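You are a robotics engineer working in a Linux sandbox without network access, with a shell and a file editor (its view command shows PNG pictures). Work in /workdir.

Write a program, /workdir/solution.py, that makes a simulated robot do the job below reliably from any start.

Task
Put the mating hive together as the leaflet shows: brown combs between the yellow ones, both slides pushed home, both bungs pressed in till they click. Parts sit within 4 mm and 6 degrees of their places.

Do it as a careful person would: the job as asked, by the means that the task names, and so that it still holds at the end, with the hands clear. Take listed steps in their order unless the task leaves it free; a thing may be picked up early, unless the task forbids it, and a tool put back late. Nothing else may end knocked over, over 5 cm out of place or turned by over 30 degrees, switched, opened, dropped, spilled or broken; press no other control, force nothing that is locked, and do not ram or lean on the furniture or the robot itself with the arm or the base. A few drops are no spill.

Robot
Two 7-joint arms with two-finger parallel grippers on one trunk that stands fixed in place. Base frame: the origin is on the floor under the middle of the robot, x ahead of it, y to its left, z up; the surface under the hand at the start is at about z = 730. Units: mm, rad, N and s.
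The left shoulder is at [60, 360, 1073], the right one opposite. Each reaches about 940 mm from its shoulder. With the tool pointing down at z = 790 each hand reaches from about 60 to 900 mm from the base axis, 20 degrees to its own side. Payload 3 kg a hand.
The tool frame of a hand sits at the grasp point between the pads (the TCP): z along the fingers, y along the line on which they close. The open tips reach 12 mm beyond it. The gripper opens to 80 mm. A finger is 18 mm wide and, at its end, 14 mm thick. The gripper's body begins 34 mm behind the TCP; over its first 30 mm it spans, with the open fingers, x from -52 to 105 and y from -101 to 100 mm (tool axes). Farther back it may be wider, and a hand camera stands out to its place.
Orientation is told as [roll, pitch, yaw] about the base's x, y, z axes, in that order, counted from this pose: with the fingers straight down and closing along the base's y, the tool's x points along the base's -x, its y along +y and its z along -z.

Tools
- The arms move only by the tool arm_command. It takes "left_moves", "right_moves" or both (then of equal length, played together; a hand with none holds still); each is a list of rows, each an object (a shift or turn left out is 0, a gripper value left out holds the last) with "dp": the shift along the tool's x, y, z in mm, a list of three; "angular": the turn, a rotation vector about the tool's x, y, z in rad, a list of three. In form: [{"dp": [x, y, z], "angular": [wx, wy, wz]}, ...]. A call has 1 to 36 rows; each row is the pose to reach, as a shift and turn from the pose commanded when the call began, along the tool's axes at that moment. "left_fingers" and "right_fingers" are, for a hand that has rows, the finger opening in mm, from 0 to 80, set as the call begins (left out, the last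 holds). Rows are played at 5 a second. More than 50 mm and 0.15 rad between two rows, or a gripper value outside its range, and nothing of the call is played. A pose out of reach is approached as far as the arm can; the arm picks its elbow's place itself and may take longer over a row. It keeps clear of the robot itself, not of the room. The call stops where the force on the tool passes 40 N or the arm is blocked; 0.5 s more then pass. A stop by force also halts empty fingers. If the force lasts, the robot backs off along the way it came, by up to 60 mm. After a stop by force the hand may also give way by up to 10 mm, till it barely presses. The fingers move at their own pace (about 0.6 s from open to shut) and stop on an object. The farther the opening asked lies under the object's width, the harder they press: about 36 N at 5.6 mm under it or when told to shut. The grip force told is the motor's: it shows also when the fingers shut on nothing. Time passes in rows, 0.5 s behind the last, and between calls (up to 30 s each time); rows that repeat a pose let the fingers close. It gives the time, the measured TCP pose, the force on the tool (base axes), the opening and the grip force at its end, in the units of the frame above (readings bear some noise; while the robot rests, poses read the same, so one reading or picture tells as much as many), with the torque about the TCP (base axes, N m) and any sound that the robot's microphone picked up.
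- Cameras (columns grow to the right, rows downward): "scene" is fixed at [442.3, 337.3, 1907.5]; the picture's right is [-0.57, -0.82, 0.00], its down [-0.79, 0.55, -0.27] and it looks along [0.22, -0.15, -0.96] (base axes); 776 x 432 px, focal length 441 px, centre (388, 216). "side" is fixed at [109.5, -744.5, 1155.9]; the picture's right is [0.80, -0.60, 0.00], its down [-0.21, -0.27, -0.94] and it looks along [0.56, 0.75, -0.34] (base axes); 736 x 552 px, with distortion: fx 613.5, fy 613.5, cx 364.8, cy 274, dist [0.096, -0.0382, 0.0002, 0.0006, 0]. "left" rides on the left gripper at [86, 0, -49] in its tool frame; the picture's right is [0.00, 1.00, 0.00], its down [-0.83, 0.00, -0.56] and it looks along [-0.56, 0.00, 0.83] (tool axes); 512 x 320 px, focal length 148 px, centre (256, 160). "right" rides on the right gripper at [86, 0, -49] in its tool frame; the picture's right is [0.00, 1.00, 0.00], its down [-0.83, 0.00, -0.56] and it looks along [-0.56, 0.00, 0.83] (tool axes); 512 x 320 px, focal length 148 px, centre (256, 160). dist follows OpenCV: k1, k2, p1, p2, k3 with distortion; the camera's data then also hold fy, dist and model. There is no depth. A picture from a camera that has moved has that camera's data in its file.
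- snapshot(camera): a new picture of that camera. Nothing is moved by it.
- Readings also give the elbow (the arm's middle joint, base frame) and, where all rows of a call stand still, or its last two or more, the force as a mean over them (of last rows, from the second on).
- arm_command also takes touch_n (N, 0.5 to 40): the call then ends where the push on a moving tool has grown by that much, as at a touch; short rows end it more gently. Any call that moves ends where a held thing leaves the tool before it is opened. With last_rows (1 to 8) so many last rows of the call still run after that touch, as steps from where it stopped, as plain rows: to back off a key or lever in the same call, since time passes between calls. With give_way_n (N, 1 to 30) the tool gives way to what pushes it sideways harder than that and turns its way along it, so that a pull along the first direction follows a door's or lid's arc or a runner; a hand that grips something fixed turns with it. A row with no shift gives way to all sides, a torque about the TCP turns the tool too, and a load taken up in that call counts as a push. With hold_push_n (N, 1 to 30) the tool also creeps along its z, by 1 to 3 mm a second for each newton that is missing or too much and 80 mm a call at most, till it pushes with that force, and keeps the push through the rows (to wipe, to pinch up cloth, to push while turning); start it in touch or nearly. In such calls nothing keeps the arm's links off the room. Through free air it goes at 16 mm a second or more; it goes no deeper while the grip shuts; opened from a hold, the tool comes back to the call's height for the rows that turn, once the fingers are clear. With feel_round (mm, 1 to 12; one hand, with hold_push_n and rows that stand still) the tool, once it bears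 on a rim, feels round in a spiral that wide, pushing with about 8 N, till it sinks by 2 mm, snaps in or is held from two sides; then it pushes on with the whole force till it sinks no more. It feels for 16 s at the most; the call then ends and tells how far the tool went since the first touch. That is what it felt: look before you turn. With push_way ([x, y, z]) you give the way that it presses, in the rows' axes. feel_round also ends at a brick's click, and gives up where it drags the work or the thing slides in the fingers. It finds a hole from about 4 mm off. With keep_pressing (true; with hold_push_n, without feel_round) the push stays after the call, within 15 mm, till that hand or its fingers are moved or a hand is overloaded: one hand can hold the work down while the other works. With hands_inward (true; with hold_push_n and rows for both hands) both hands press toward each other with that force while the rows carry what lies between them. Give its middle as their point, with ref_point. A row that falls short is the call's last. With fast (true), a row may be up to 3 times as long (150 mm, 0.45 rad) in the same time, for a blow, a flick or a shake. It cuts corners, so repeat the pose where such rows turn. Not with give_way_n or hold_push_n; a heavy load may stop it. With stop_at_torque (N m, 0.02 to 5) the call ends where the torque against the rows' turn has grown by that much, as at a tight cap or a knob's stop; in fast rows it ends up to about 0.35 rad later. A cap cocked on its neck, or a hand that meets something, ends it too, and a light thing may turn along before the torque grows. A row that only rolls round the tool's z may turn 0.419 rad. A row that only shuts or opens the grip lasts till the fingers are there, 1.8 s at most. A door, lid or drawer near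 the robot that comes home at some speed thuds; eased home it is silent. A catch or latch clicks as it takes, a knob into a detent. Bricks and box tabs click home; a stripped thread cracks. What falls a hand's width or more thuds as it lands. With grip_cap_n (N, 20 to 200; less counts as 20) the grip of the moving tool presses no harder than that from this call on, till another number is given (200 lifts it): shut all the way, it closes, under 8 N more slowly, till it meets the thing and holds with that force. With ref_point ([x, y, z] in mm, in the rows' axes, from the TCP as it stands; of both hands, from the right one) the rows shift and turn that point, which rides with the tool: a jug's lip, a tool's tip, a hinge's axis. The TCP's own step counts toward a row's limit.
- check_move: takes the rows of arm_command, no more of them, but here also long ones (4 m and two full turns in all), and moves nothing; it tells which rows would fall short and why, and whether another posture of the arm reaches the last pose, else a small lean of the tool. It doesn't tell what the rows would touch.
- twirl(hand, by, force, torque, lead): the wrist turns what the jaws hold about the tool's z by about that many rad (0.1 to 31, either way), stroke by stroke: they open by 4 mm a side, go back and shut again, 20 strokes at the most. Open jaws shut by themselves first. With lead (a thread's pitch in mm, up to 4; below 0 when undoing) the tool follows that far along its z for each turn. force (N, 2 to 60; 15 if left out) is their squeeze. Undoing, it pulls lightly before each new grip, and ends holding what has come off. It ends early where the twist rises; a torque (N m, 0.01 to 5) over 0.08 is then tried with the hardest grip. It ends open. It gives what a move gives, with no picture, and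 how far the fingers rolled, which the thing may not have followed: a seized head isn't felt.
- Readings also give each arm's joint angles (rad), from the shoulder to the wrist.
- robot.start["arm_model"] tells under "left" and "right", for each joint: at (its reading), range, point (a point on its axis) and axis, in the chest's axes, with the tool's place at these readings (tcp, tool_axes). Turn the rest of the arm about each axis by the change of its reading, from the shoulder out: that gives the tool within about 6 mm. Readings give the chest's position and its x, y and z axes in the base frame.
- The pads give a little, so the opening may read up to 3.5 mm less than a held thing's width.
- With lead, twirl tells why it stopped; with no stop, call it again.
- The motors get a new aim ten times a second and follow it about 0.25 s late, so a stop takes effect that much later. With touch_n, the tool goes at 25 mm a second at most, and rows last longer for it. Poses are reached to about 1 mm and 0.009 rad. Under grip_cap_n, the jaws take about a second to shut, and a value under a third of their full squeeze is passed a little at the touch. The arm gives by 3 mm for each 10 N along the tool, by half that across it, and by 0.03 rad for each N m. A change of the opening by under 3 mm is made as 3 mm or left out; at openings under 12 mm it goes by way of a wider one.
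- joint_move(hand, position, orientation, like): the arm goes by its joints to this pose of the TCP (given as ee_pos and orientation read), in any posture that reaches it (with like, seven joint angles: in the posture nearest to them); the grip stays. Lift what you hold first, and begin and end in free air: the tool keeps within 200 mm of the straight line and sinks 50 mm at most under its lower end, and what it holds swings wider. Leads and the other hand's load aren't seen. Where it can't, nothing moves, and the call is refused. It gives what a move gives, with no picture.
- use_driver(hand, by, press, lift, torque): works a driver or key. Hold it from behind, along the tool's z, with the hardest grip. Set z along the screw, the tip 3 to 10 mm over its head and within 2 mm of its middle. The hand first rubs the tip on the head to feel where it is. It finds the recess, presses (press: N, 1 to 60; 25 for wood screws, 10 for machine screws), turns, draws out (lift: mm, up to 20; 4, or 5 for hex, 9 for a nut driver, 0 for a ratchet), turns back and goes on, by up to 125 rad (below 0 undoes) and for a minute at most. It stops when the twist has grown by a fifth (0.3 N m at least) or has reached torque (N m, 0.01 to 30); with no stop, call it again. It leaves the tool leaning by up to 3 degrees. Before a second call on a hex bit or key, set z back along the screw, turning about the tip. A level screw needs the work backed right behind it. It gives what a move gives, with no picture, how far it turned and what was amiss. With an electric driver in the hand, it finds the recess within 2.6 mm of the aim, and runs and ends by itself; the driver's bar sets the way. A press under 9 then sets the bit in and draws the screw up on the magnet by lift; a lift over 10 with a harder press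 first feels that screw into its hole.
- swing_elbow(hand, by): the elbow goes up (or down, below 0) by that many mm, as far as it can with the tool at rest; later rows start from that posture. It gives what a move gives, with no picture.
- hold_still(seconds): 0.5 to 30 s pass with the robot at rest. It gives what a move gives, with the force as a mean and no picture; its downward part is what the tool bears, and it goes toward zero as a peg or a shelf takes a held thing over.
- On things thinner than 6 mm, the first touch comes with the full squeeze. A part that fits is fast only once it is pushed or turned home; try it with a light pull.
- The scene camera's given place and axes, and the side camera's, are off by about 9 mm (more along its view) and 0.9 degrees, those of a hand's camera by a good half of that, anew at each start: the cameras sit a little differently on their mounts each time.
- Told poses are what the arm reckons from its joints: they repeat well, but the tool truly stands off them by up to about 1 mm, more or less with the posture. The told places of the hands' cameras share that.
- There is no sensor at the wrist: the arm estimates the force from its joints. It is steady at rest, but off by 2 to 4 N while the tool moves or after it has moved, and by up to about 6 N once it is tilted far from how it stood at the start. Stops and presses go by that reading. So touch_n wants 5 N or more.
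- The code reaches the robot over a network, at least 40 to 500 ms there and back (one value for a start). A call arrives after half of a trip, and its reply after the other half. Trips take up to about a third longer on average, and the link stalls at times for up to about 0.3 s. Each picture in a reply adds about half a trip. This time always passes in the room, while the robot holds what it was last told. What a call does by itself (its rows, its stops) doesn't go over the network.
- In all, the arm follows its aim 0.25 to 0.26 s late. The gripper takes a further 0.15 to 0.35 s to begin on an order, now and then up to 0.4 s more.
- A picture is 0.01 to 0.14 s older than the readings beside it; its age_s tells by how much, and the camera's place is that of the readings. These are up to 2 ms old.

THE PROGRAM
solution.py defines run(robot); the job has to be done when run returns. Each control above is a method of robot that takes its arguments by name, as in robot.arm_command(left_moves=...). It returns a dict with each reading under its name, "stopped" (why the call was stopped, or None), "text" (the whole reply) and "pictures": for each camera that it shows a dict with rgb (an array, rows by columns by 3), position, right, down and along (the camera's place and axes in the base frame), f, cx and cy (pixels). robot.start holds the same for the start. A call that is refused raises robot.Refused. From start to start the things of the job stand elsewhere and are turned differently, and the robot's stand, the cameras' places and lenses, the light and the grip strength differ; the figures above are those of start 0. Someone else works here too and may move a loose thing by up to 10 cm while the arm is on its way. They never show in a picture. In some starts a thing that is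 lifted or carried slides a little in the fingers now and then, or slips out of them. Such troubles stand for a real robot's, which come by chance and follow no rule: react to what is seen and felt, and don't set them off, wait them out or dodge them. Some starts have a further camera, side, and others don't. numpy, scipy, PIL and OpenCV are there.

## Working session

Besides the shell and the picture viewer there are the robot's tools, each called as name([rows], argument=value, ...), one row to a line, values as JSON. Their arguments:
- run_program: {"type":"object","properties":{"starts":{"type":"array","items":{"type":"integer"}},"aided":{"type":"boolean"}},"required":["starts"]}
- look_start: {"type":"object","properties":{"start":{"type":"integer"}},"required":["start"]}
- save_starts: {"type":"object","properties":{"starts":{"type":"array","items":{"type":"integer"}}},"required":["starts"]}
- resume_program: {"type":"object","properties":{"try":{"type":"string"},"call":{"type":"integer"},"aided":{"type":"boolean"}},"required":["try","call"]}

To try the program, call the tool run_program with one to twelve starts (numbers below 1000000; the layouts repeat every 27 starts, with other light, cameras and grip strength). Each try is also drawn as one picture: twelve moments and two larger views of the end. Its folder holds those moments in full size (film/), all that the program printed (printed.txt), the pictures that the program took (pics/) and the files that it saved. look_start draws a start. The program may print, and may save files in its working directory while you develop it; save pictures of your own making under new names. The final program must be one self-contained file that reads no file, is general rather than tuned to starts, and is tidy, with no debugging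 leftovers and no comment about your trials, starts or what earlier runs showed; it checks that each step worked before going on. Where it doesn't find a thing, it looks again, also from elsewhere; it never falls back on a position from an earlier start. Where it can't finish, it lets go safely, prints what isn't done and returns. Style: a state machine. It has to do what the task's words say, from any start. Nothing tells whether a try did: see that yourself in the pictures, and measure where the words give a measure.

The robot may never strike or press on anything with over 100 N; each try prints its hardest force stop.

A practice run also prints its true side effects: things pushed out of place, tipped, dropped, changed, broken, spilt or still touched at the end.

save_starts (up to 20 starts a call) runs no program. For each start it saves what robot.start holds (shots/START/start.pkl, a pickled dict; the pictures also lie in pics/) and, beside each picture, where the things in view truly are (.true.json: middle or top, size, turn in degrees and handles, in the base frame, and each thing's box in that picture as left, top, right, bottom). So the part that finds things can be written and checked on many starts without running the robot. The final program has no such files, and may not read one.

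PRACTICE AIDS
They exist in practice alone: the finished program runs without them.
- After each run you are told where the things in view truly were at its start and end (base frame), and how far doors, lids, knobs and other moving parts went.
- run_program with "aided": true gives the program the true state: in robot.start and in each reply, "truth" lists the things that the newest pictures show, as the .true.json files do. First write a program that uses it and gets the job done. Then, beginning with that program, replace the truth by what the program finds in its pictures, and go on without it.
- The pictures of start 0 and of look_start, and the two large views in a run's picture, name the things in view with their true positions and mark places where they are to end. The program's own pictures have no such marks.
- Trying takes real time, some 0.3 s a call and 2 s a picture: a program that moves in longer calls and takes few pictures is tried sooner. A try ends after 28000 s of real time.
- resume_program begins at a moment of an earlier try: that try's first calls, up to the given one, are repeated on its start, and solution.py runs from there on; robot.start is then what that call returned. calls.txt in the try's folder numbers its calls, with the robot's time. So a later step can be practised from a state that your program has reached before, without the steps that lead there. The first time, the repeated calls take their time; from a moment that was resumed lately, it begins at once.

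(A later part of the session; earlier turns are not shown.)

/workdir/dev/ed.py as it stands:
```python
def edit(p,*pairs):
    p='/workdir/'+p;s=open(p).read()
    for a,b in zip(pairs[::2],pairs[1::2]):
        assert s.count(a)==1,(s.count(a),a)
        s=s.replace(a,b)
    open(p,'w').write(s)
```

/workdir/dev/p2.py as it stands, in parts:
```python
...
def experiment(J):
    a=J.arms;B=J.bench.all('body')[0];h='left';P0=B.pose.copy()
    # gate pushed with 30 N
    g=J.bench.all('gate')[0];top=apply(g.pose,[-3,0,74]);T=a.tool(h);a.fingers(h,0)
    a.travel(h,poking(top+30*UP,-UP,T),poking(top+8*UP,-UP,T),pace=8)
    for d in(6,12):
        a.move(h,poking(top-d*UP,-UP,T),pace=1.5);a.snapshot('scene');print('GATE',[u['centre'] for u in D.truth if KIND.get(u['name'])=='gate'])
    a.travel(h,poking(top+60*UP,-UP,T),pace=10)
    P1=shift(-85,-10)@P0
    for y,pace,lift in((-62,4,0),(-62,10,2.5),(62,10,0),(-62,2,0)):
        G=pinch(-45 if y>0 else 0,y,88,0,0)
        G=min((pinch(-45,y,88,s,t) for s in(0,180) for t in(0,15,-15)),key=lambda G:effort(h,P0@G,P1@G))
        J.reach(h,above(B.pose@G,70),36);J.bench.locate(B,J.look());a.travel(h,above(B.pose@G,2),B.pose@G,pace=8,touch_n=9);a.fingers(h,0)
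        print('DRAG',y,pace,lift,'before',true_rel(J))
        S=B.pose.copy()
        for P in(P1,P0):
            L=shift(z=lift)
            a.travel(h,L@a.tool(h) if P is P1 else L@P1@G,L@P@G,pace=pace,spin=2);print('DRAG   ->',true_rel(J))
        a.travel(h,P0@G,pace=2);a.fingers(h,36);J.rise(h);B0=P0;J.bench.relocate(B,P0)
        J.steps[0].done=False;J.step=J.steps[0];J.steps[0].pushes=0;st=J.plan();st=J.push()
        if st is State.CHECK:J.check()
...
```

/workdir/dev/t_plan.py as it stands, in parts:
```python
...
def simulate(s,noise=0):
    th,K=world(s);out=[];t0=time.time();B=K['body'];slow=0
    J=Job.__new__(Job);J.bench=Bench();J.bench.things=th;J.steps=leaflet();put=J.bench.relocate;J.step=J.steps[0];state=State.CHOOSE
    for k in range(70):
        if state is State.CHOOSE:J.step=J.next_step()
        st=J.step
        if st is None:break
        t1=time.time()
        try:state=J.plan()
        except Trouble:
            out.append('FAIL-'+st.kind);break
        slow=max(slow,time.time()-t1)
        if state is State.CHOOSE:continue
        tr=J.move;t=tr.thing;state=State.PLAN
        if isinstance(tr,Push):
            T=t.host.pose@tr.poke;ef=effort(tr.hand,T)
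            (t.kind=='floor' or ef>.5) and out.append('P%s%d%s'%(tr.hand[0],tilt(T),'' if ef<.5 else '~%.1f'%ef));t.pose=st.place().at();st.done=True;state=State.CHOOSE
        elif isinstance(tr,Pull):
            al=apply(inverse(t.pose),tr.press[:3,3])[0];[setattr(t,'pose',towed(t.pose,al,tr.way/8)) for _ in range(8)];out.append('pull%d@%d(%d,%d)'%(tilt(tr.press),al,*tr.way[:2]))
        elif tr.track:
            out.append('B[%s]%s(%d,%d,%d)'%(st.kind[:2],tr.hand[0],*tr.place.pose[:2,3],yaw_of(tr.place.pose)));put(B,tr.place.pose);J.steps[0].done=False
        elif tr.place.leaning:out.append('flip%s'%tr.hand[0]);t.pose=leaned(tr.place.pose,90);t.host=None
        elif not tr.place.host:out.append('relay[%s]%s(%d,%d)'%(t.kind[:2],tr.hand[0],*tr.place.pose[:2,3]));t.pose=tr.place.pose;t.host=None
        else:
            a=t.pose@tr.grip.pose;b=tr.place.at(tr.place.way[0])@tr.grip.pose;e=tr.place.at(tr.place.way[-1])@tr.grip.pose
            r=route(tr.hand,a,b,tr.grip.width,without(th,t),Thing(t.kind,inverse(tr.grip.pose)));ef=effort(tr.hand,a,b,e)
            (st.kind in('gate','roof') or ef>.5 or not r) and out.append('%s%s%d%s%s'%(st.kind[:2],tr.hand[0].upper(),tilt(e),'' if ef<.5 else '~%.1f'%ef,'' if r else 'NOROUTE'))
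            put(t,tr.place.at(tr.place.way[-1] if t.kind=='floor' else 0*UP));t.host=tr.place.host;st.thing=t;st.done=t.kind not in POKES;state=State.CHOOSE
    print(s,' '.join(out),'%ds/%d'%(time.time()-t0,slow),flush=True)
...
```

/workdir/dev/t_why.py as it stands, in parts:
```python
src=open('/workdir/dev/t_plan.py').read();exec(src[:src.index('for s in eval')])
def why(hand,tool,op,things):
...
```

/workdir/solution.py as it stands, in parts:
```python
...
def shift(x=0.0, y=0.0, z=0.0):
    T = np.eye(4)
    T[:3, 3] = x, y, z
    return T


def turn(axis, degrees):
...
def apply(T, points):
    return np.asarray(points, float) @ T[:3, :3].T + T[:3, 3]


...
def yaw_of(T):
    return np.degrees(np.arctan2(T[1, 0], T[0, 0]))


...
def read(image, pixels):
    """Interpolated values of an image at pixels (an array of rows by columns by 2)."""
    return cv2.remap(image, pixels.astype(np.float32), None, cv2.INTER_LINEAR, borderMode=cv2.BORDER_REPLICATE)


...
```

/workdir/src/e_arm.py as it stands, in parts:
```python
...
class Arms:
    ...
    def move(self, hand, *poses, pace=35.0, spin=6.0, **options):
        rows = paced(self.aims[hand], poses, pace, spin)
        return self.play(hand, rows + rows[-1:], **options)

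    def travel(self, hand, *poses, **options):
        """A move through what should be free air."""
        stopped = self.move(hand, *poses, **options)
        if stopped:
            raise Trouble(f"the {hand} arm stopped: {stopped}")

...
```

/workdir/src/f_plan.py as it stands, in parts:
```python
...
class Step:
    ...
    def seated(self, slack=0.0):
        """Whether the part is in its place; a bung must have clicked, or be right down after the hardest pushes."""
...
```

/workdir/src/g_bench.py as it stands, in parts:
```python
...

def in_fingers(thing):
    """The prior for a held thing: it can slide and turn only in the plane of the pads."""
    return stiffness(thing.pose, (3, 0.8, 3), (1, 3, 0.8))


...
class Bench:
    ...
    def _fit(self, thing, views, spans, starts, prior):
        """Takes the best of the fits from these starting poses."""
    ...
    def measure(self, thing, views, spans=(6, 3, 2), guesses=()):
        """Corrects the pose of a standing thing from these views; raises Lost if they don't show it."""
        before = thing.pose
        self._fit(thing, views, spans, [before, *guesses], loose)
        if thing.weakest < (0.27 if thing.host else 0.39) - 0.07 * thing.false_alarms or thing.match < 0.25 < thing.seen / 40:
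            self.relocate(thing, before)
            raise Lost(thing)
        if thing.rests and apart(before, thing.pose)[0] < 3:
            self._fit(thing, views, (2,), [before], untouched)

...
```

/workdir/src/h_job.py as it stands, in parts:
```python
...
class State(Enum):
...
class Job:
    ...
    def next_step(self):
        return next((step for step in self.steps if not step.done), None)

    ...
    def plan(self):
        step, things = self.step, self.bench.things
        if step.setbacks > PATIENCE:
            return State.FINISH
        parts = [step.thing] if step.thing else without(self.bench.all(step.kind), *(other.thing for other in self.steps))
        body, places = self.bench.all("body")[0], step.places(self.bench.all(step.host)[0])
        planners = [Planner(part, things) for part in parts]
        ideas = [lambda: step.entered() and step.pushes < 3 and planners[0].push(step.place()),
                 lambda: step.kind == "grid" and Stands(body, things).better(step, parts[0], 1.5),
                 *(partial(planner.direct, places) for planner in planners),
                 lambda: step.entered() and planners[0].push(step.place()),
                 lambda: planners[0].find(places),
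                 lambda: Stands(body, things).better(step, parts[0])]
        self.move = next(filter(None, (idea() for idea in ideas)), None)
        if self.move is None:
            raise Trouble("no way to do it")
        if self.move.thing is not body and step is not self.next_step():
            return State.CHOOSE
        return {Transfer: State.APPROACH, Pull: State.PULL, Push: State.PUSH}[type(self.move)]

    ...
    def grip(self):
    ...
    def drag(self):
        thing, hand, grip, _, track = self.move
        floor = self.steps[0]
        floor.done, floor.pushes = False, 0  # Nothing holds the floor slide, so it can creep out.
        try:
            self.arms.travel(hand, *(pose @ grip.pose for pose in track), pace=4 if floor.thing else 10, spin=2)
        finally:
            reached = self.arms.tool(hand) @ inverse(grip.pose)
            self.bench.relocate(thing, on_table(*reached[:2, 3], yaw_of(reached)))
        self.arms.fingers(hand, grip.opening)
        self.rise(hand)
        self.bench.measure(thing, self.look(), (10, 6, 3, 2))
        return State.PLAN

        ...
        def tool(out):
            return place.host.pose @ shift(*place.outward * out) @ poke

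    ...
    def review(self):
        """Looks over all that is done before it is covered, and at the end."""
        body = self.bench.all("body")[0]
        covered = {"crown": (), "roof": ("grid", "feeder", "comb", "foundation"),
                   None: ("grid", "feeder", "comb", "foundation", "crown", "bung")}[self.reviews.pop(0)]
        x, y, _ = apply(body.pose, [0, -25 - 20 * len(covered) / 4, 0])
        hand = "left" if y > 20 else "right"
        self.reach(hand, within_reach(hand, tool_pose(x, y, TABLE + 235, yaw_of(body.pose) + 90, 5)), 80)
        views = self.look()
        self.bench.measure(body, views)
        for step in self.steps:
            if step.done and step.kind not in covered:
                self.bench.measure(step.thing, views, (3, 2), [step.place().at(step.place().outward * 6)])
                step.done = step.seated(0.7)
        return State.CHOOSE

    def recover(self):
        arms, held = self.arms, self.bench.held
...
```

```bash
cd /workdir && cut -c1-170 runs/021_start0/log.txt
```

```text
     #81 188s l 4r {'left_fingers': 0.0} [827.0, 179.3, 860.5] F[1.3, -1.1, -1.1] op0.0  
     #82 190s l 9r  [830.7, 158.0, 842.1] F[1.9, 0.5, 0.9] op0.0  
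     #83 194s l 13r  [832.0, 158.3, 835.2] F[0.0, 1.7, 11.8] op0.0  
GATE [[831.0, 161.0, 785.0]]
     #85 198s l 12r  [834.1, 158.6, 835.3] F[0.4, 2.3, 28.7] op0.0  
GATE [[831.0, 161.0, 785.0]]
     #87 201s l 9r  [827.3, 155.6, 872.9] F[0.2, -0.6, 0.5] op0.0  
     #88 202s r 2r {'right_fingers': 80.0} [490.1, -400.7, 1060.5] F[0.5, 1.5, 0.3] op80.1  
     #89 205s l 8r {'left_fingers': 36.0} [783.7, 61.4, 910.1] F[0.2, -0.1, -0.5] op36.1  
   see v[90, 91] body m0.57 w0.31 n587 d[-0.1  0.3 -0.1] 0.2deg err[-1.6 12.4  0.2] yaw-80/-81 tilt0
     #92 210s l 13r {'touch_n': 9} [784.0, 59.9, 832.8] F[0.4, -0.3, 1.8] op36.1  
     #93 212s l 4r {'left_fingers': 0.0} [784.0, 60.0, 832.8] F[0.2, 0.3, 1.4] op14.1  
DRAG -62 4 0 before (array([ -1.1, -20.9,  18.5]), [851.0, 30.0, 792.0], -81.0)
     #95 219s l 25r  [699.5, 49.8, 833.0] F[3.2, 1.0, 1.3] op14.1  
DRAG   -> (array([ -0.3, -26.5,  18.5]), [767.0, 20.0, 792.0], -80.0)
     #97 225s l 25r  [783.2, 58.6, 831.8] F[-1.8, 0.4, 0.1] op14.1  
DRAG   -> (array([ -0.3, -29.1,  17.5]), [851.0, 28.0, 793.0], -81.0)
     #99 227s l 2r  [783.8, 58.9, 832.0] F[-1.2, 1.4, -0.2] op14.1  
     #100 229s l 4r {'left_fingers': 36.0} [784.1, 59.1, 832.9] F[0.2, 0.2, -0.2] op36.1  
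     #101 232s l 9r  [783.6, 60.9, 909.9] F[0.2, -0.4, -1.1] op36.1  
PLAN [floor slide] #101 232s cpu1
PUSH [floor slide] #101 232s cpu1
     #102 237s l 22r {'left_fingers': 0.0} [727.9, 4.2, 806.4] F[1.3, -1.1, 1.5] op0.0  
   see v[103, 104] body m0.47 w0.11 n325 d[-0.  0.  0.] 0.0deg err[-2.5 14.1  0.3] yaw-80/-81 tilt0
Traceback (most recent call last):
  File "solution.py", line 1987, in run
    try: job.run(state)
         ~~~~~~~^^^^^^^
  File "solution.py", line 2014, in <lambda>
    Job.run=lambda self,state:experiment(self)
                              ~~~~~~~~~~^^^^^^
  File "solution.py", line 2011, in experiment
    J.steps[0].done=False;J.step=J.steps[0];J.steps[0].pushes=0;st=J.plan();st=J.push()
                                                                               ~~~~~~^^
  File "solution.py", line 1965, in g
    r=f(self)
  File "solution.py", line 1804, in push
    self.bench.locate(thing, self.look(), place=place)
    ~~~~~~~~~~~~~~~~~^^^^^^^^^^^^^^^^^^^^^^^^^^^^^^^^^
  File "solution.py", line 1472, in locate
    self.locate(thing.host, views, spans)
    ~~~~~~~~~~~^^^^^^^^^^^^^^^^^^^^^^^^^^
  File "solution.py", line 1474, in locate
    self.measure(thing, views, (3, 2) if thing.host else spans, guesses)
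    ~~~~~~~~~~~~^^^^^^^^^^^^^^^^^^^^^^^^^^^^^^^^^^^^^^^^^^^^^^^^^^^^^^^^
  File "solution.py", line 1949, in measure
    try: return f(self,t,views,*a,**k)
                ~^^^^^^^^^^^^^^^^^^^^^
  File "solution.py", line 1455, in measure
    raise Lost(thing)
<run_path>.Lost: the body isn't where it was
```

```bash
cd /workdir && python - <<'EOF'
exec(open('dev/ed.py').read())
edit('src/g_bench.py','''        self._fit(thing, views, spans, [before, *guesses], loose)
''','''        self._fit(thing, views, spans, [before, *guesses], loose)
        if thing.weakest < 0.5 and not thing.host:
            self._fit(thing, views, spans, [thing.pose] + [nudge @ thing.pose for nudge in jolts(thing.pose)], loose)
''','''def in_fingers(''','''def jolts(pose):
    """Shifts by which a thing at that pose may have been knocked aside."""
    ways = [apply(turn("z", yaw_of(pose) + angle), [1, 0, 0]) for angle in (0, 90, 180, 270)]
    return [shift(*way * distance) for way in ways for distance in (8, 16)]


def in_fingers(''')
s=open('dev/p2.py').read()
i=s.index('    # gate');j=s.index('    P1=')
s=s[:i]+s[j:]
s=s.replace('((-62,4,0),(-62,10,2.5),(62,10,0),(-62,2,0))','((-62,10,3),(62,10,0),(-62,25,0),(-62,10,8))')
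open('dev/p2.py','w').write(s)
EOF
./mk2 "dict(resume=('runs/019_start0',80))"; cat dev/p2.py >> solution.py
```

```text
(no output)
```

resume_program(try="019_start0", call=80, aided=true)

```text
start 0: the program ran to its end; ended at 237 s after 23 calls; force stops 0; side effects: none; picture: runs/022_start0/film.png
truly, at the start (base frame, mm): hive body middle [847.0, 42.0, 792.0], turned -81.0 degrees; floor slide middle [630.0, 35.0, 740.0], turned -88.0 degrees; entrance slide middle [623.0, -138.0, 772.0], turned -76.0 degrees; queen grid middle [639.0, -200.0, 788.0], turned -76.0 degrees; syrup feeder middle [630.0, -287.0, 779.0], turned -91.0 degrees; foundation frame middle [607.0, 262.0, 794.0], turned -87.0 degrees; comb frame middle [601.0, 382.0, 794.0], turned -87.0 degrees; comb frame middle [605.0, 302.0, 794.0], turned -87.0 degrees; comb frame middle [609.0, 222.0, 794.0], turned -87.0 degrees; foundation frame middle [603.0, 342.0, 794.0], turned -87.0 degrees; crown board middle [795.0, 406.0, 743.0], turned -99.0 degrees; hive roof middle [893.0, -335.0, 775.0], turned -13.0 degrees; cork bung middle [594.0, -383.0, 741.0], turned -19.0 degrees; cork bung middle [652.0, -360.0, 741.0], turned -16.0 degrees; slotted block middle [632.0, -174.0, 743.0], turned -76.0 degrees; frame rack middle [605.0, 302.0, 783.0], turned -87.0 degrees
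truly, at the end (base frame, mm): hive body middle [852.0, 43.0, 792.0], turned -80.0 degrees; floor slide middle [834.0, 23.0, 748.0], turned -80.0 degrees; entrance slide middle [829.0, 173.0, 785.0], turned -80.0 degrees; queen grid middle [639.0, -197.0, 788.0], turned -75.0 degrees; syrup feeder middle [630.0, -287.0, 779.0], turned -91.0 degrees; foundation frame middle [607.0, 262.0, 794.0], turned -87.0 degrees; comb frame middle [601.0, 382.0, 794.0], turned -87.0 degrees; comb frame middle [605.0, 302.0, 794.0], turned -87.0 degrees; comb frame middle [609.0, 222.0, 794.0], turned -87.0 degrees; foundation frame middle [603.0, 342.0, 794.0], turned -87.0 degrees; crown board middle [795.0, 406.0, 743.0], turned -99.0 degrees; hive roof middle [893.0, -335.0, 775.0], turned -13.0 degrees; cork bung middle [594.0, -383.0, 741.0], turned -19.0 degrees; cork bung middle [652.0, -360.0, 741.0], turned -16.0 degrees; frame rack middle [605.0, 302.0, 783.0], turned -87.0 degrees; slotted block middle [633.0, -174.0, 743.0], turned -75.0 degrees
```

```bash
cd /workdir && grep "DRAG\|miss\|see.*floor\|Error\|Lost\|Trouble\|touch_n': 12" runs/022_start0/log.txt | cut -c1-150
```

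```text
DRAG -62 10 3 before (array([ -1.1, -20.9,  18.5]), [849.0, 42.0, 792.0], -81.0)
DRAG   -> (array([ -1.5, -30. ,  17.5]), [764.0, 32.0, 793.0], -81.0)
DRAG   -> (array([ -2.1, -33.9,  17.5]), [849.0, 42.0, 793.0], -81.0)
   see v[96, 97] floor m0.79 w0.61 n222 d[-12.6  -1.1  -0.3] 0.1deg err[ 2.1  1.6 -0.1] yaw-80/-81 tilt0
   miss floor out 12.2 aside 2.4 deg 0.8 False
     #99 227s l 16r {'touch_n': 12} [742.6, 6.9, 755.6] F[-1.9, -1.0, 1.1] op0.0  
   see v[101, 102] floor m0.79 w0.64 n220 d[-0.3  1.3 -0.2] 1.0deg err[ 2.2  1.  -0. ] yaw-80/-80 tilt0
   miss floor out -0.1 aside 1.6 deg 1.0 True
    raise Trouble(f"the {hand} arm stopped: {stopped}")
<run_path>.Trouble: the left arm stopped: out of reach
```

```bash
cd /workdir && sed -i 's/((-62,10,3),(62,10,0),(-62,25,0),(-62,10,8))/((-62,10,12),(-62,25,0),(-62,10,-4),(-62,10,25))/' dev/p2.py && ./mk2 "dict(resume=('runs/019_start0',80))"; cat dev/p2.py >> solution.py
```

```text
(no output)
```

resume_program(try="019_start0", call=80, aided=true)

```text
start 0: the program ran to its end; ended at 273 s after 42 calls; force stops 1, the hardest at 40 N; side effects: hive body is still touched; picture: runs/023_start0/film.png
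truly, at the start (base frame, mm): hive body middle [847.0, 42.0, 792.0], turned -81.0 degrees; floor slide middle [630.0, 35.0, 740.0], turned -88.0 degrees; entrance slide middle [623.0, -138.0, 772.0], turned -76.0 degrees; queen grid middle [639.0, -200.0, 788.0], turned -76.0 degrees; syrup feeder middle [630.0, -287.0, 779.0], turned -91.0 degrees; foundation frame middle [607.0, 262.0, 794.0], turned -87.0 degrees; comb frame middle [601.0, 382.0, 794.0], turned -87.0 degrees; comb frame middle [605.0, 302.0, 794.0], turned -87.0 degrees; comb frame middle [609.0, 222.0, 794.0], turned -87.0 degrees; foundation frame middle [603.0, 342.0, 794.0], turned -87.0 degrees; crown board middle [795.0, 406.0, 743.0], turned -99.0 degrees; hive roof middle [893.0, -335.0, 775.0], turned -13.0 degrees; cork bung middle [594.0, -383.0, 741.0], turned -19.0 degrees; cork bung middle [652.0, -360.0, 741.0], turned -16.0 degrees; slotted block middle [632.0, -174.0, 743.0], turned -76.0 degrees; frame rack middle [605.0, 302.0, 783.0], turned -87.0 degrees
truly, at the end (base frame, mm): hive body middle [825.0, 37.0, 792.0], turned -81.0 degrees; floor slide middle [801.0, 16.0, 748.0], turned -81.0 degrees; entrance slide middle [805.0, 168.0, 785.0], turned -81.0 degrees; queen grid middle [639.0, -197.0, 788.0], turned -75.0 degrees; syrup feeder middle [630.0, -287.0, 779.0], turned -91.0 degrees; foundation frame middle [607.0, 262.0, 794.0], turned -87.0 degrees; comb frame middle [601.0, 382.0, 794.0], turned -87.0 degrees; comb frame middle [605.0, 302.0, 794.0], turned -87.0 degrees; comb frame middle [609.0, 222.0, 794.0], turned -87.0 degrees; foundation frame middle [603.0, 342.0, 794.0], turned -87.0 degrees; crown board middle [795.0, 406.0, 743.0], turned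 -99.0 degrees; hive roof middle [893.0, -335.0, 775.0], turned -13.0 degrees; cork bung middle [594.0, -383.0, 741.0], turned -19.0 degrees; cork bung middle [652.0, -360.0, 741.0], turned -16.0 degrees; slotted block middle [633.0, -174.0, 743.0], turned -75.0 degrees; frame rack middle [605.0, 302.0, 783.0], turned -87.0 degrees
```

```bash
cd /workdir && grep -B2 "DRAG\|Error\|Lost\|Trouble" runs/023_start0/log.txt | grep -v "^--\|fingers" | cut -c1-150
```

```text
     #85 195s l 13r {'touch_n': 9} [783.8, 59.0, 832.5] F[0.8, -1.3, 0.4] op37.0  
DRAG -62 10 12 before (array([ -1.1, -20.9,  18.5]), [849.0, 42.0, 792.0], -81.0)
     #88 201s l 13r  [698.6, 49.6, 844.5] F[1.2, -0.5, -8.2] op14.1  
DRAG   -> (array([ -1.1, -20.9,  18.5]), [763.0, 32.0, 803.0], -81.0)
     #90 206s l 12r  [784.3, 59.0, 844.3] F[0.3, -1.0, -8.8] op14.1  
DRAG   -> (array([ -1.2, -21.9,  17.5]), [850.0, 42.0, 805.0], -81.0)
     #101 232s l 13r {'touch_n': 9} [785.0, 58.7, 832.0] F[-0.4, -0.6, 1.5] op36.1  
DRAG -62 25 0 before (array([ -1.2, -21.9,  18.5]), [851.0, 41.0, 792.0], -81.0)
     #104 236s l 7r  [699.2, 50.0, 831.7] F[3.2, 0.7, -0.1] op14.1  
DRAG   -> (array([ -0.8, -23.3,  18.5]), [765.0, 33.0, 792.0], -80.0)
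     #106 239s l 7r  [783.5, 59.0, 831.8] F[-1.1, -1.2, 0.4] op14.1  
DRAG   -> (array([ -0.4, -23. ,  17.5]), [849.0, 41.0, 793.0], -81.0)
     #117 263s l 13r {'touch_n': 9} [784.7, 58.4, 832.2] F[1.4, 0.0, 0.5] op36.1  
DRAG -62 10 -4 before (array([ -0.4, -23. ,  18.5]), [850.0, 41.0, 792.0], -81.0)
     #120 269s l 13r  [701.2, 50.8, 832.3] F[2.5, 0.5, 5.5] op14.1  
DRAG   -> (array([ -1. , -24.3,  18.5]), [767.0, 33.0, 792.0], -80.0)
                              ~~~~~~~~~~^^^^^^
  File "solution.py", line 2011, in experiment
    a.travel(h,L@a.tool(h) if P is P1 else L@P1@G,L@P@G,pace=pace,spin=2);print('DRAG   ->',true_rel(J))
    ~~~~~~~~^^^^^^^^^^^^^^^^^^^^^^^^^^^^^^^^^^^^^^^^^^^^^^^^^^^^^^^^^^^^^
  File "solution.py", line 878, in travel
    raise Trouble(f"the {hand} arm stopped: {stopped}")
<run_path>.Trouble: the left arm stopped: stopped in row 11 (left hand): the force on the tool passed its limit at 40 N (the readings are from after t
```

```bash
cd /workdir && python - <<'EOF'
exec(open('dev/ed.py').read())
edit('src/h_job.py','''        floor = self.steps[0]
        floor.done, floor.pushes = False, 0  # Nothing holds the floor slide, so it can creep out.
        try:
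            self.arms.travel(hand, *(pose @ grip.pose for pose in track), pace=4 if floor.thing else 10, spin=2)
''','''        # Scraping over the bench would shake the floor slide out, so once that is in the body is lifted a little.
        lift, tools = shift(z=12 * bool(self.steps[0].thing)), [pose @ grip.pose for pose in track]
        try:
            self.arms.travel(hand, lift @ self.arms.tool(hand), *(lift @ tool for tool in tools), pace=10, spin=2.5)
            self.arms.travel(hand, tools[-1], pace=3)
''','''        if self.move.thing is not body and step is not self.next_step():
            return State.CHOOSE
''','','''                step.done = step.seated(0.7)
        return State.CHOOSE
''','''                step.done = step.seated(0.7)
                step.pushes *= step.done
        return State.CHOOSE
''')
edit('dev/t_plan.py',';J.steps[0].done=False','')
EOF
./mk2 "dict()"
```

```text
(no output)
```

run_program(starts=[0,6,9,13], aided=true)

```text
start 0: the program did not end by itself; ended at 24103 s after 13865 calls; force stops 0; side effects: hive body is still touched; picture: runs/024_start0/film.png
truly, at the start (base frame, mm): hive body middle [847.0, 42.0, 792.0], turned -81.0 degrees; floor slide middle [630.0, 35.0, 740.0], turned -88.0 degrees; entrance slide middle [623.0, -138.0, 772.0], turned -76.0 degrees; queen grid middle [639.0, -200.0, 788.0], turned -76.0 degrees; syrup feeder middle [630.0, -287.0, 779.0], turned -91.0 degrees; foundation frame middle [607.0, 262.0, 794.0], turned -87.0 degrees; comb frame middle [601.0, 382.0, 794.0], turned -87.0 degrees; comb frame middle [605.0, 302.0, 794.0], turned -87.0 degrees; comb frame middle [609.0, 222.0, 794.0], turned -87.0 degrees; foundation frame middle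 [603.0, 342.0, 794.0], turned -87.0 degrees; crown board middle [795.0, 406.0, 743.0], turned -99.0 degrees; hive roof middle [893.0, -335.0, 775.0], turned -13.0 degrees; cork bung middle [594.0, -383.0, 741.0], turned -19.0 degrees; cork bung middle [652.0, -360.0, 741.0], turned -16.0 degrees; slotted block middle [632.0, -174.0, 743.0], turned -76.0 degrees; frame rack middle [605.0, 302.0, 783.0], turned -87.0 degrees
truly, at the end (base frame, mm): hive body middle [756.0, 26.0, 802.0], turned -80.0 degrees; floor slide middle [711.0, -2.0, 759.0], turned -78.0 degrees; entrance slide middle [732.0, 156.0, 792.0], turned -80.0 degrees; queen grid middle [769.0, -50.0, 811.0], turned 100.0 degrees; syrup feeder middle [773.0, -82.0, 809.0], turned -80.0 degrees; foundation frame middle [607.0, 262.0, 794.0], turned -87.0 degrees; comb frame middle [759.0, 7.0, 815.0], turned 100.0 degrees; comb frame middle [746.0, 76.0, 814.0], turned 100.0 degrees; comb frame middle [753.0, 42.0, 814.0], turned 100.0 degrees; foundation frame middle [603.0, 342.0, 794.0], turned -87.0 degrees; crown board middle [795.0, 406.0, 743.0], turned -99.0 degrees; hive roof middle [893.0, -335.0, 775.0], turned -13.0 degrees; cork bung middle [594.0, -383.0, 741.0], turned -19.0 degrees; cork bung middle [652.0, -360.0, 741.0], turned -16.0 degrees; slotted block middle [625.0, -176.0, 743.0], turned -72.0 degrees; frame rack middle [605.0, 302.0, 783.0], turned -87.0 degrees

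start 6: the simulator could not run this start; take another

start 9: the program did not end by itself; ended at 22194 s after 15442 calls; force stops 0; side effects: hive body is still touched; picture: runs/024_start9/film.png
truly, at the start (base frame, mm): hive body middle [797.0, -114.0, 792.0], turned -91.0 degrees; floor slide middle [620.0, -109.0, 740.0], turned -87.0 degrees; entrance slide middle [643.0, -290.0, 772.0], turned -96.0 degrees; queen grid middle [637.0, -354.0, 788.0], turned -96.0 degrees; syrup feeder middle [597.0, -441.0, 779.0], turned -104.0 degrees; foundation frame middle [631.0, 213.0, 794.0], turned -79.0 degrees; comb frame middle [608.0, 331.0, 794.0], turned -79.0 degrees; comb frame middle [624.0, 252.0, 794.0], turned -79.0 degrees; comb frame middle [639.0, 174.0, 794.0], turned -79.0 degrees; foundation frame middle [616.0, 291.0, 794.0], turned -79.0 degrees; crown board middle [800.0, 263.0, 743.0], turned -89.0 degrees; hive roof middle [905.0, -436.0, 775.0], turned -90.0 degrees; cork bung middle [599.0, -559.0, 741.0], turned -66.0 degrees; cork bung middle [758.0, -546.0, 741.0], turned -24.0 degrees; frame rack middle [624.0, 252.0, 783.0], turned -79.0 degrees; slotted block middle [640.0, -327.0, 743.0], turned -96.0 degrees
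truly, at the end (base frame, mm): hive body middle [730.0, -50.0, 803.0], turned -90.0 degrees; floor slide middle [576.0, -56.0, 740.0], turned -97.0 degrees; entrance slide middle [730.0, 82.0, 795.0], turned -90.0 degrees; queen grid middle [730.0, -129.0, 811.0], turned 90.0 degrees; syrup feeder middle [732.0, -159.0, 808.0], turned -93.0 degrees; foundation frame middle [631.0, 212.0, 794.0], turned -79.0 degrees; comb frame middle [609.0, 329.0, 794.0], turned -79.0 degrees; comb frame middle [731.0, -35.0, 816.0], turned 90.0 degrees; comb frame middle [731.0, 0.0, 816.0], turned 90.0 degrees; foundation frame middle [616.0, 290.0, 794.0], turned -79.0 degrees; crown board middle [800.0, 263.0, 743.0], turned -89.0 degrees; hive roof middle [905.0, -436.0, 775.0], turned -90.0 degrees; cork bung middle [599.0, -559.0, 741.0], turned -66.0 degrees; cork bung middle [758.0, -546.0, 741.0], turned -24.0 degrees; slotted block middle [640.0, -327.0, 743.0], turned -96.0 degrees; frame rack middle [624.0, 251.0, 783.0], turned -79.0 degrees

start 13: the simulator could not run this start; take another
```

```bash
cd /workdir && dev/sm 024 14
```

```text
== 024_start0 DRAG#13864 24100s
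   CHECK#229 brown comb 3: it isn't home
== 024_start6 GRIP#15479 22084s
   CHECK#174 brown comb 2: it isn't home
   CHECK#223 brown comb 1: it isn't home
   GRIP#4553 brown comb 1: the body isn't where it was
   found body (721.2 18.2 729.8 y-90.0 l0.1) m0.69 w0.57 err[0.3 0.9 0.3] yaw-89/-90 tilt0
   DRAG#6042 brown comb 1: the force on the tool passed its limit at 40 N (the readings are from after the stop)
== 024_start9 DRAG#15441 22193s
   CHECK#190 brown comb 2: it isn't home
   CHECK#242 brown comb 1: it isn't home
   GRIP#274 brown comb 1: the body isn't where it was
   found body (730.9 -70.5 729.8 y-89.6 l0.1) m0.65 w0.60 err[-0.1 -0.8  0.3] yaw-89/-90 tilt0
   GRIP#320 brown comb 1: the body isn't where it was
   found body (739.9 -70.3 729.8 y-89.6 l0.1) m0.64 w0.60 err[-0.1 -1.5  0.3] yaw-89/-90 tilt0
   GRIP#1426 brown comb 1: the body isn't where it was
   found body (731.6 -70.1 729.8 y-89.8 l0.1) m0.67 w0.61 err[ 0.6 -1.4  0.3] yaw-89/-90 tilt0
== 024_start13 GRIP#12959 24321s
   CHECK#249 brown comb 1: it isn't home
```

```bash
cd /workdir; du -sh runs; for s in 0 6 9 13; do d=runs/024_start$s; for f in $d/views/*.pkl $d/state/*.pkl; do n=${f##*/}; n=${n%.pkl}; [ $n -gt 400 ] && echo $f; done | xargs rm -f; rm -rf $d/pics; head -1200 $d/log.txt > /tmp/l && mv /tmp/l $d/log.txt; done; du -sh runs; dev/lg 024_start0 208 42 | cut -c1-150; dev/lg 024_start9 174 22| cut -c1-150
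```

```text
20G	runs
3.1G	runs
CARRY [brown comb 3] #211 464s cpu39
     #212 466s l 8r  [598.3, 382.3, 860.3] F[0.0, -0.4, -1.5] op15.4  
     #213 474s l 36r  [736.0, 64.8, 976.7] F[-0.9, 0.2, -1.8] op15.2  
     #214 477s l 8r  [760.8, 7.6, 957.1] F[1.1, -0.4, 0.2] op15.2  
INSERT [brown comb 3] #214 477s cpu39
   see v[215, 216] comb(held) m0.74 w0.66 n101 d[-1.   0.   4.8] 2.0deg err[-1.1  0.6 -0.5] yaw-79/100 tilt3
   see v[215, 216] body m0.78 w0.74 n922 d[-0.4  0.2 -0. ] 0.1deg err[-0.4  0.2 -0.1] yaw-79/-80 tilt0
     #217 484s l 23r {touch_n: 9} [761.5, 8.3, 872.0] F[0.7, 0.5, 0.7] op15.2  
     #218 485s l 2r {touch_n: 9} [761.6, 8.3, 872.1] F[0.6, 0.6, 0.6] op15.2  
   see v[219, 220] comb(held) m0.77 w0.63 n77 d[0.6 0.1 1. ] 0.9deg err[-0.2  1.  -1.3] yaw-79/100 tilt1
   see v[219, 220] body m0.76 w0.66 n912 d[ 0.5 -0.2 -0.1] 0.0deg err[ 0.2 -0.  -0.2] yaw-79/-80 tilt0
     #221 487s l 2r {touch_n: 9} [762.2, 8.6, 872.7] F[0.2, -0.2, 0.1] op15.2  
   see v[222, 223] comb(held) m0.77 w0.63 n76 d[ 0.2  0.  -0.2] 0.0deg err[-0.4  0.1 -0.5] yaw-79/100 tilt0
   see v[222, 223] body m0.76 w0.66 n870 d[ 0.2  0.1 -0.1] 0.0deg err[ 0.4  0.  -0.3] yaw-79/-80 tilt0
     #224 492s l 14r {touch_n: 8} [762.5, 8.2, 856.2] F[0.6, 0.1, 1.0] op15.2  
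   see v[225, 226] comb(held) m0.80 w0.62 n68 d[-0.3 -0.  -0.1] 0.4deg err[-0.4  0.7 -1. ] yaw-80/100 tilt0
   see v[225, 226] body m0.75 w0.64 n836 d[-0.2 -0.2  0. ] 0.0deg err[ 0.2 -0.2 -0.2] yaw-79/-80 tilt0
     #227 496s l 6r {touch_n: 7} [762.6, 8.2, 854.4] F[0.4, -0.1, 2.6] op15.2  
RELEASE [brown comb 3] #227 496s cpu40
     #228 498s l 4r {fingers: 20.0} [762.2, 8.2, 852.8] F[1.2, -0.4, 1.2] op20.0  
     #229 500s l 6r  [762.0, 8.2, 897.2] F[-2.0, 0.1, -0.8] op20.0  
CHECK [brown comb 3] #229 500s cpu40
   see v[230, 231] body m0.76 w0.68 n916 d[-0.2  0.3 -0. ] 0.0deg err[ 0.   0.1 -0.3] yaw-79/-80 tilt0
   see v[230, 231] comb m0.77 w0.64 n100 d[-0.3 -0.   4.2] 0.8deg err[-0.5  1.   3.3] yaw-80/100 tilt0
   miss comb out 4.1 aside 0.7 deg 1.1 False
brown comb 3: it isnt home
RECOVER [brown comb 3] #231 500s cpu40
   TRUE [(comb, [761.0, 7.0, 805.0], 100.0, 0), (comb, [749.0, 76.0, 805.0], 100.0, 0), (comb, [755.0, 42.0, 805.0], 100.0, 0)]
     #233 504s l 4r {fingers: 28.0} [762.1, 8.2, 897.3] F[-2.0, 0.0, -0.7] op28.2  
     #234 506s l 8r  [761.8, 8.2, 967.4] F[0.1, 0.3, -0.9] op28.2  
CHOOSE [brown comb 3] #234 506s cpu40
PLAN [brown comb 3] #234 506s cpu40
   plan body left (760.1 9.8 729.2 y-79.8 l0.2) -> (760.0 0.0 730.0 y-80.0 l0.0) grip [ 36. -62. 101.] tilt 0
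APPROACH [brown comb 3] #234 506s cpu42
     #235 513s l 21r {fingers: 36.0} [705.8, -36.4, 899.7] F[-1.0, -1.9, 0.6] op36.1  
   see v[236, 237] body m0.72 w0.64 n479 d[-0.2  0.3 -0. ] 0.0deg err[-0.2  0.5 -0.3] yaw-79/-80 tilt0
GRIP [brown comb 3] #237 513s cpu42
     #238 516s l 6r  [705.2, -37.2, 857.5] F[0.6, 0.8, 0.7] op36.1  
   see v[239] body m0.70 w0.49 n248 d[ 0.5 -0.2  0. ] 0.0deg err[ 0.3  0.3 -0.3] yaw-79/-80 tilt0
     #240 520s l 13r {touch_n: 9} [706.0, -36.6, 829.9] F[-0.2, 0.6, 1.4] op36.1  
     #241 523s l 4r {fingers: 0.0} [705.8, -36.6, 830.0] F[-1.6, 1.3, 1.2] op14.1  
DRAG [brown comb 3] #241 523s cpu42
INSERT [brown comb 2] #175 345s cpu43
   see v[176, 177] comb(held) m0.71 w0.64 n120 d[-1.6  0.1  0.8] 0.1deg err[ 0.4  0.  -1.6] yaw-89/90 tilt1
   see v[176, 177] body m0.73 w0.70 n625 d[ 0.  -0.9 -0.1] 0.2deg err[ 0.2 -0.7  0. ] yaw-89/-90 tilt0
     #178 350s l 22r {touch_n: 9} [729.6, -37.9, 867.9] F[0.8, 0.2, -1.7] op15.2  
     #179 351s l 2r {touch_n: 9} [729.6, -38.1, 868.7] F[0.4, 0.6, -1.2] op15.2  
   see v[180, 181] comb(held) m0.75 w0.60 n67 d[-0.4  0.5  0.2] 0.3deg err[ 0.9  0.3 -1.3] yaw-89/90 tilt1
   see v[180, 181] body m0.70 w0.62 n603 d[ 0.  -0.7 -0.1] 0.1deg err[ 0.3 -1.4 -0.1] yaw-89/-90 tilt0
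     #182 353s l 2r {touch_n: 9} [728.7, -39.0, 868.4] F[1.1, -0.8, -1.3] op15.2  
   see v[183, 184] comb(held) m0.76 w0.61 n65 d[-0.   0.5  0. ] 0.1deg err[ 0.8  0.2 -1.6] yaw-89/90 tilt0
   see v[183, 184] body m0.70 w0.62 n604 d[-0.1  0.2 -0.1] 0.0deg err[ 0.2 -1.2 -0.2] yaw-89/-90 tilt0
     #185 356s l 14r {touch_n: 8} [729.0, -39.1, 852.3] F[0.5, 2.4, -1.8] op15.2  
   see v[186, 187] comb(held) m0.71 w0.52 n41 d[-0.8 -0.3 -1.1] 1.7deg err[ 1.6  0.8 -0.5] yaw-89/90 tilt0
   see v[186, 187] body m0.67 w0.57 n523 d[-0.2 -0.7 -0.1] 0.0deg err[-0.1 -1.8 -0.3] yaw-89/-90 tilt0
     #188 359s l 8r {touch_n: 7} [729.5, -39.3, 849.8] F[0.3, 0.9, 2.4] op15.2  
RELEASE [brown comb 2] #188 359s cpu44
     #189 361s l 4r {fingers: 20.0} [729.0, -39.7, 847.5] F[0.7, 0.1, -0.3] op20.2  
     #190 362s l 6r  [728.9, -39.6, 892.7] F[0.9, 1.2, -1.6] op20.2  
CHECK [brown comb 2] #190 362s cpu44
   see v[191, 192] body m0.69 w0.66 n677 d[ 0.   0.9 -0.1] 0.0deg err[-0.  -0.9 -0.4] yaw-89/-90 tilt0
   see v[191, 192] comb m0.73 w0.62 n103 d[-0.2 -0.6  2.4] 0.3deg err[1.3 0.6 2.3] yaw-89/90 tilt0
   miss comb out 3.2 aside 1.1 deg 0.8 False
brown comb 2: it isnt home
```

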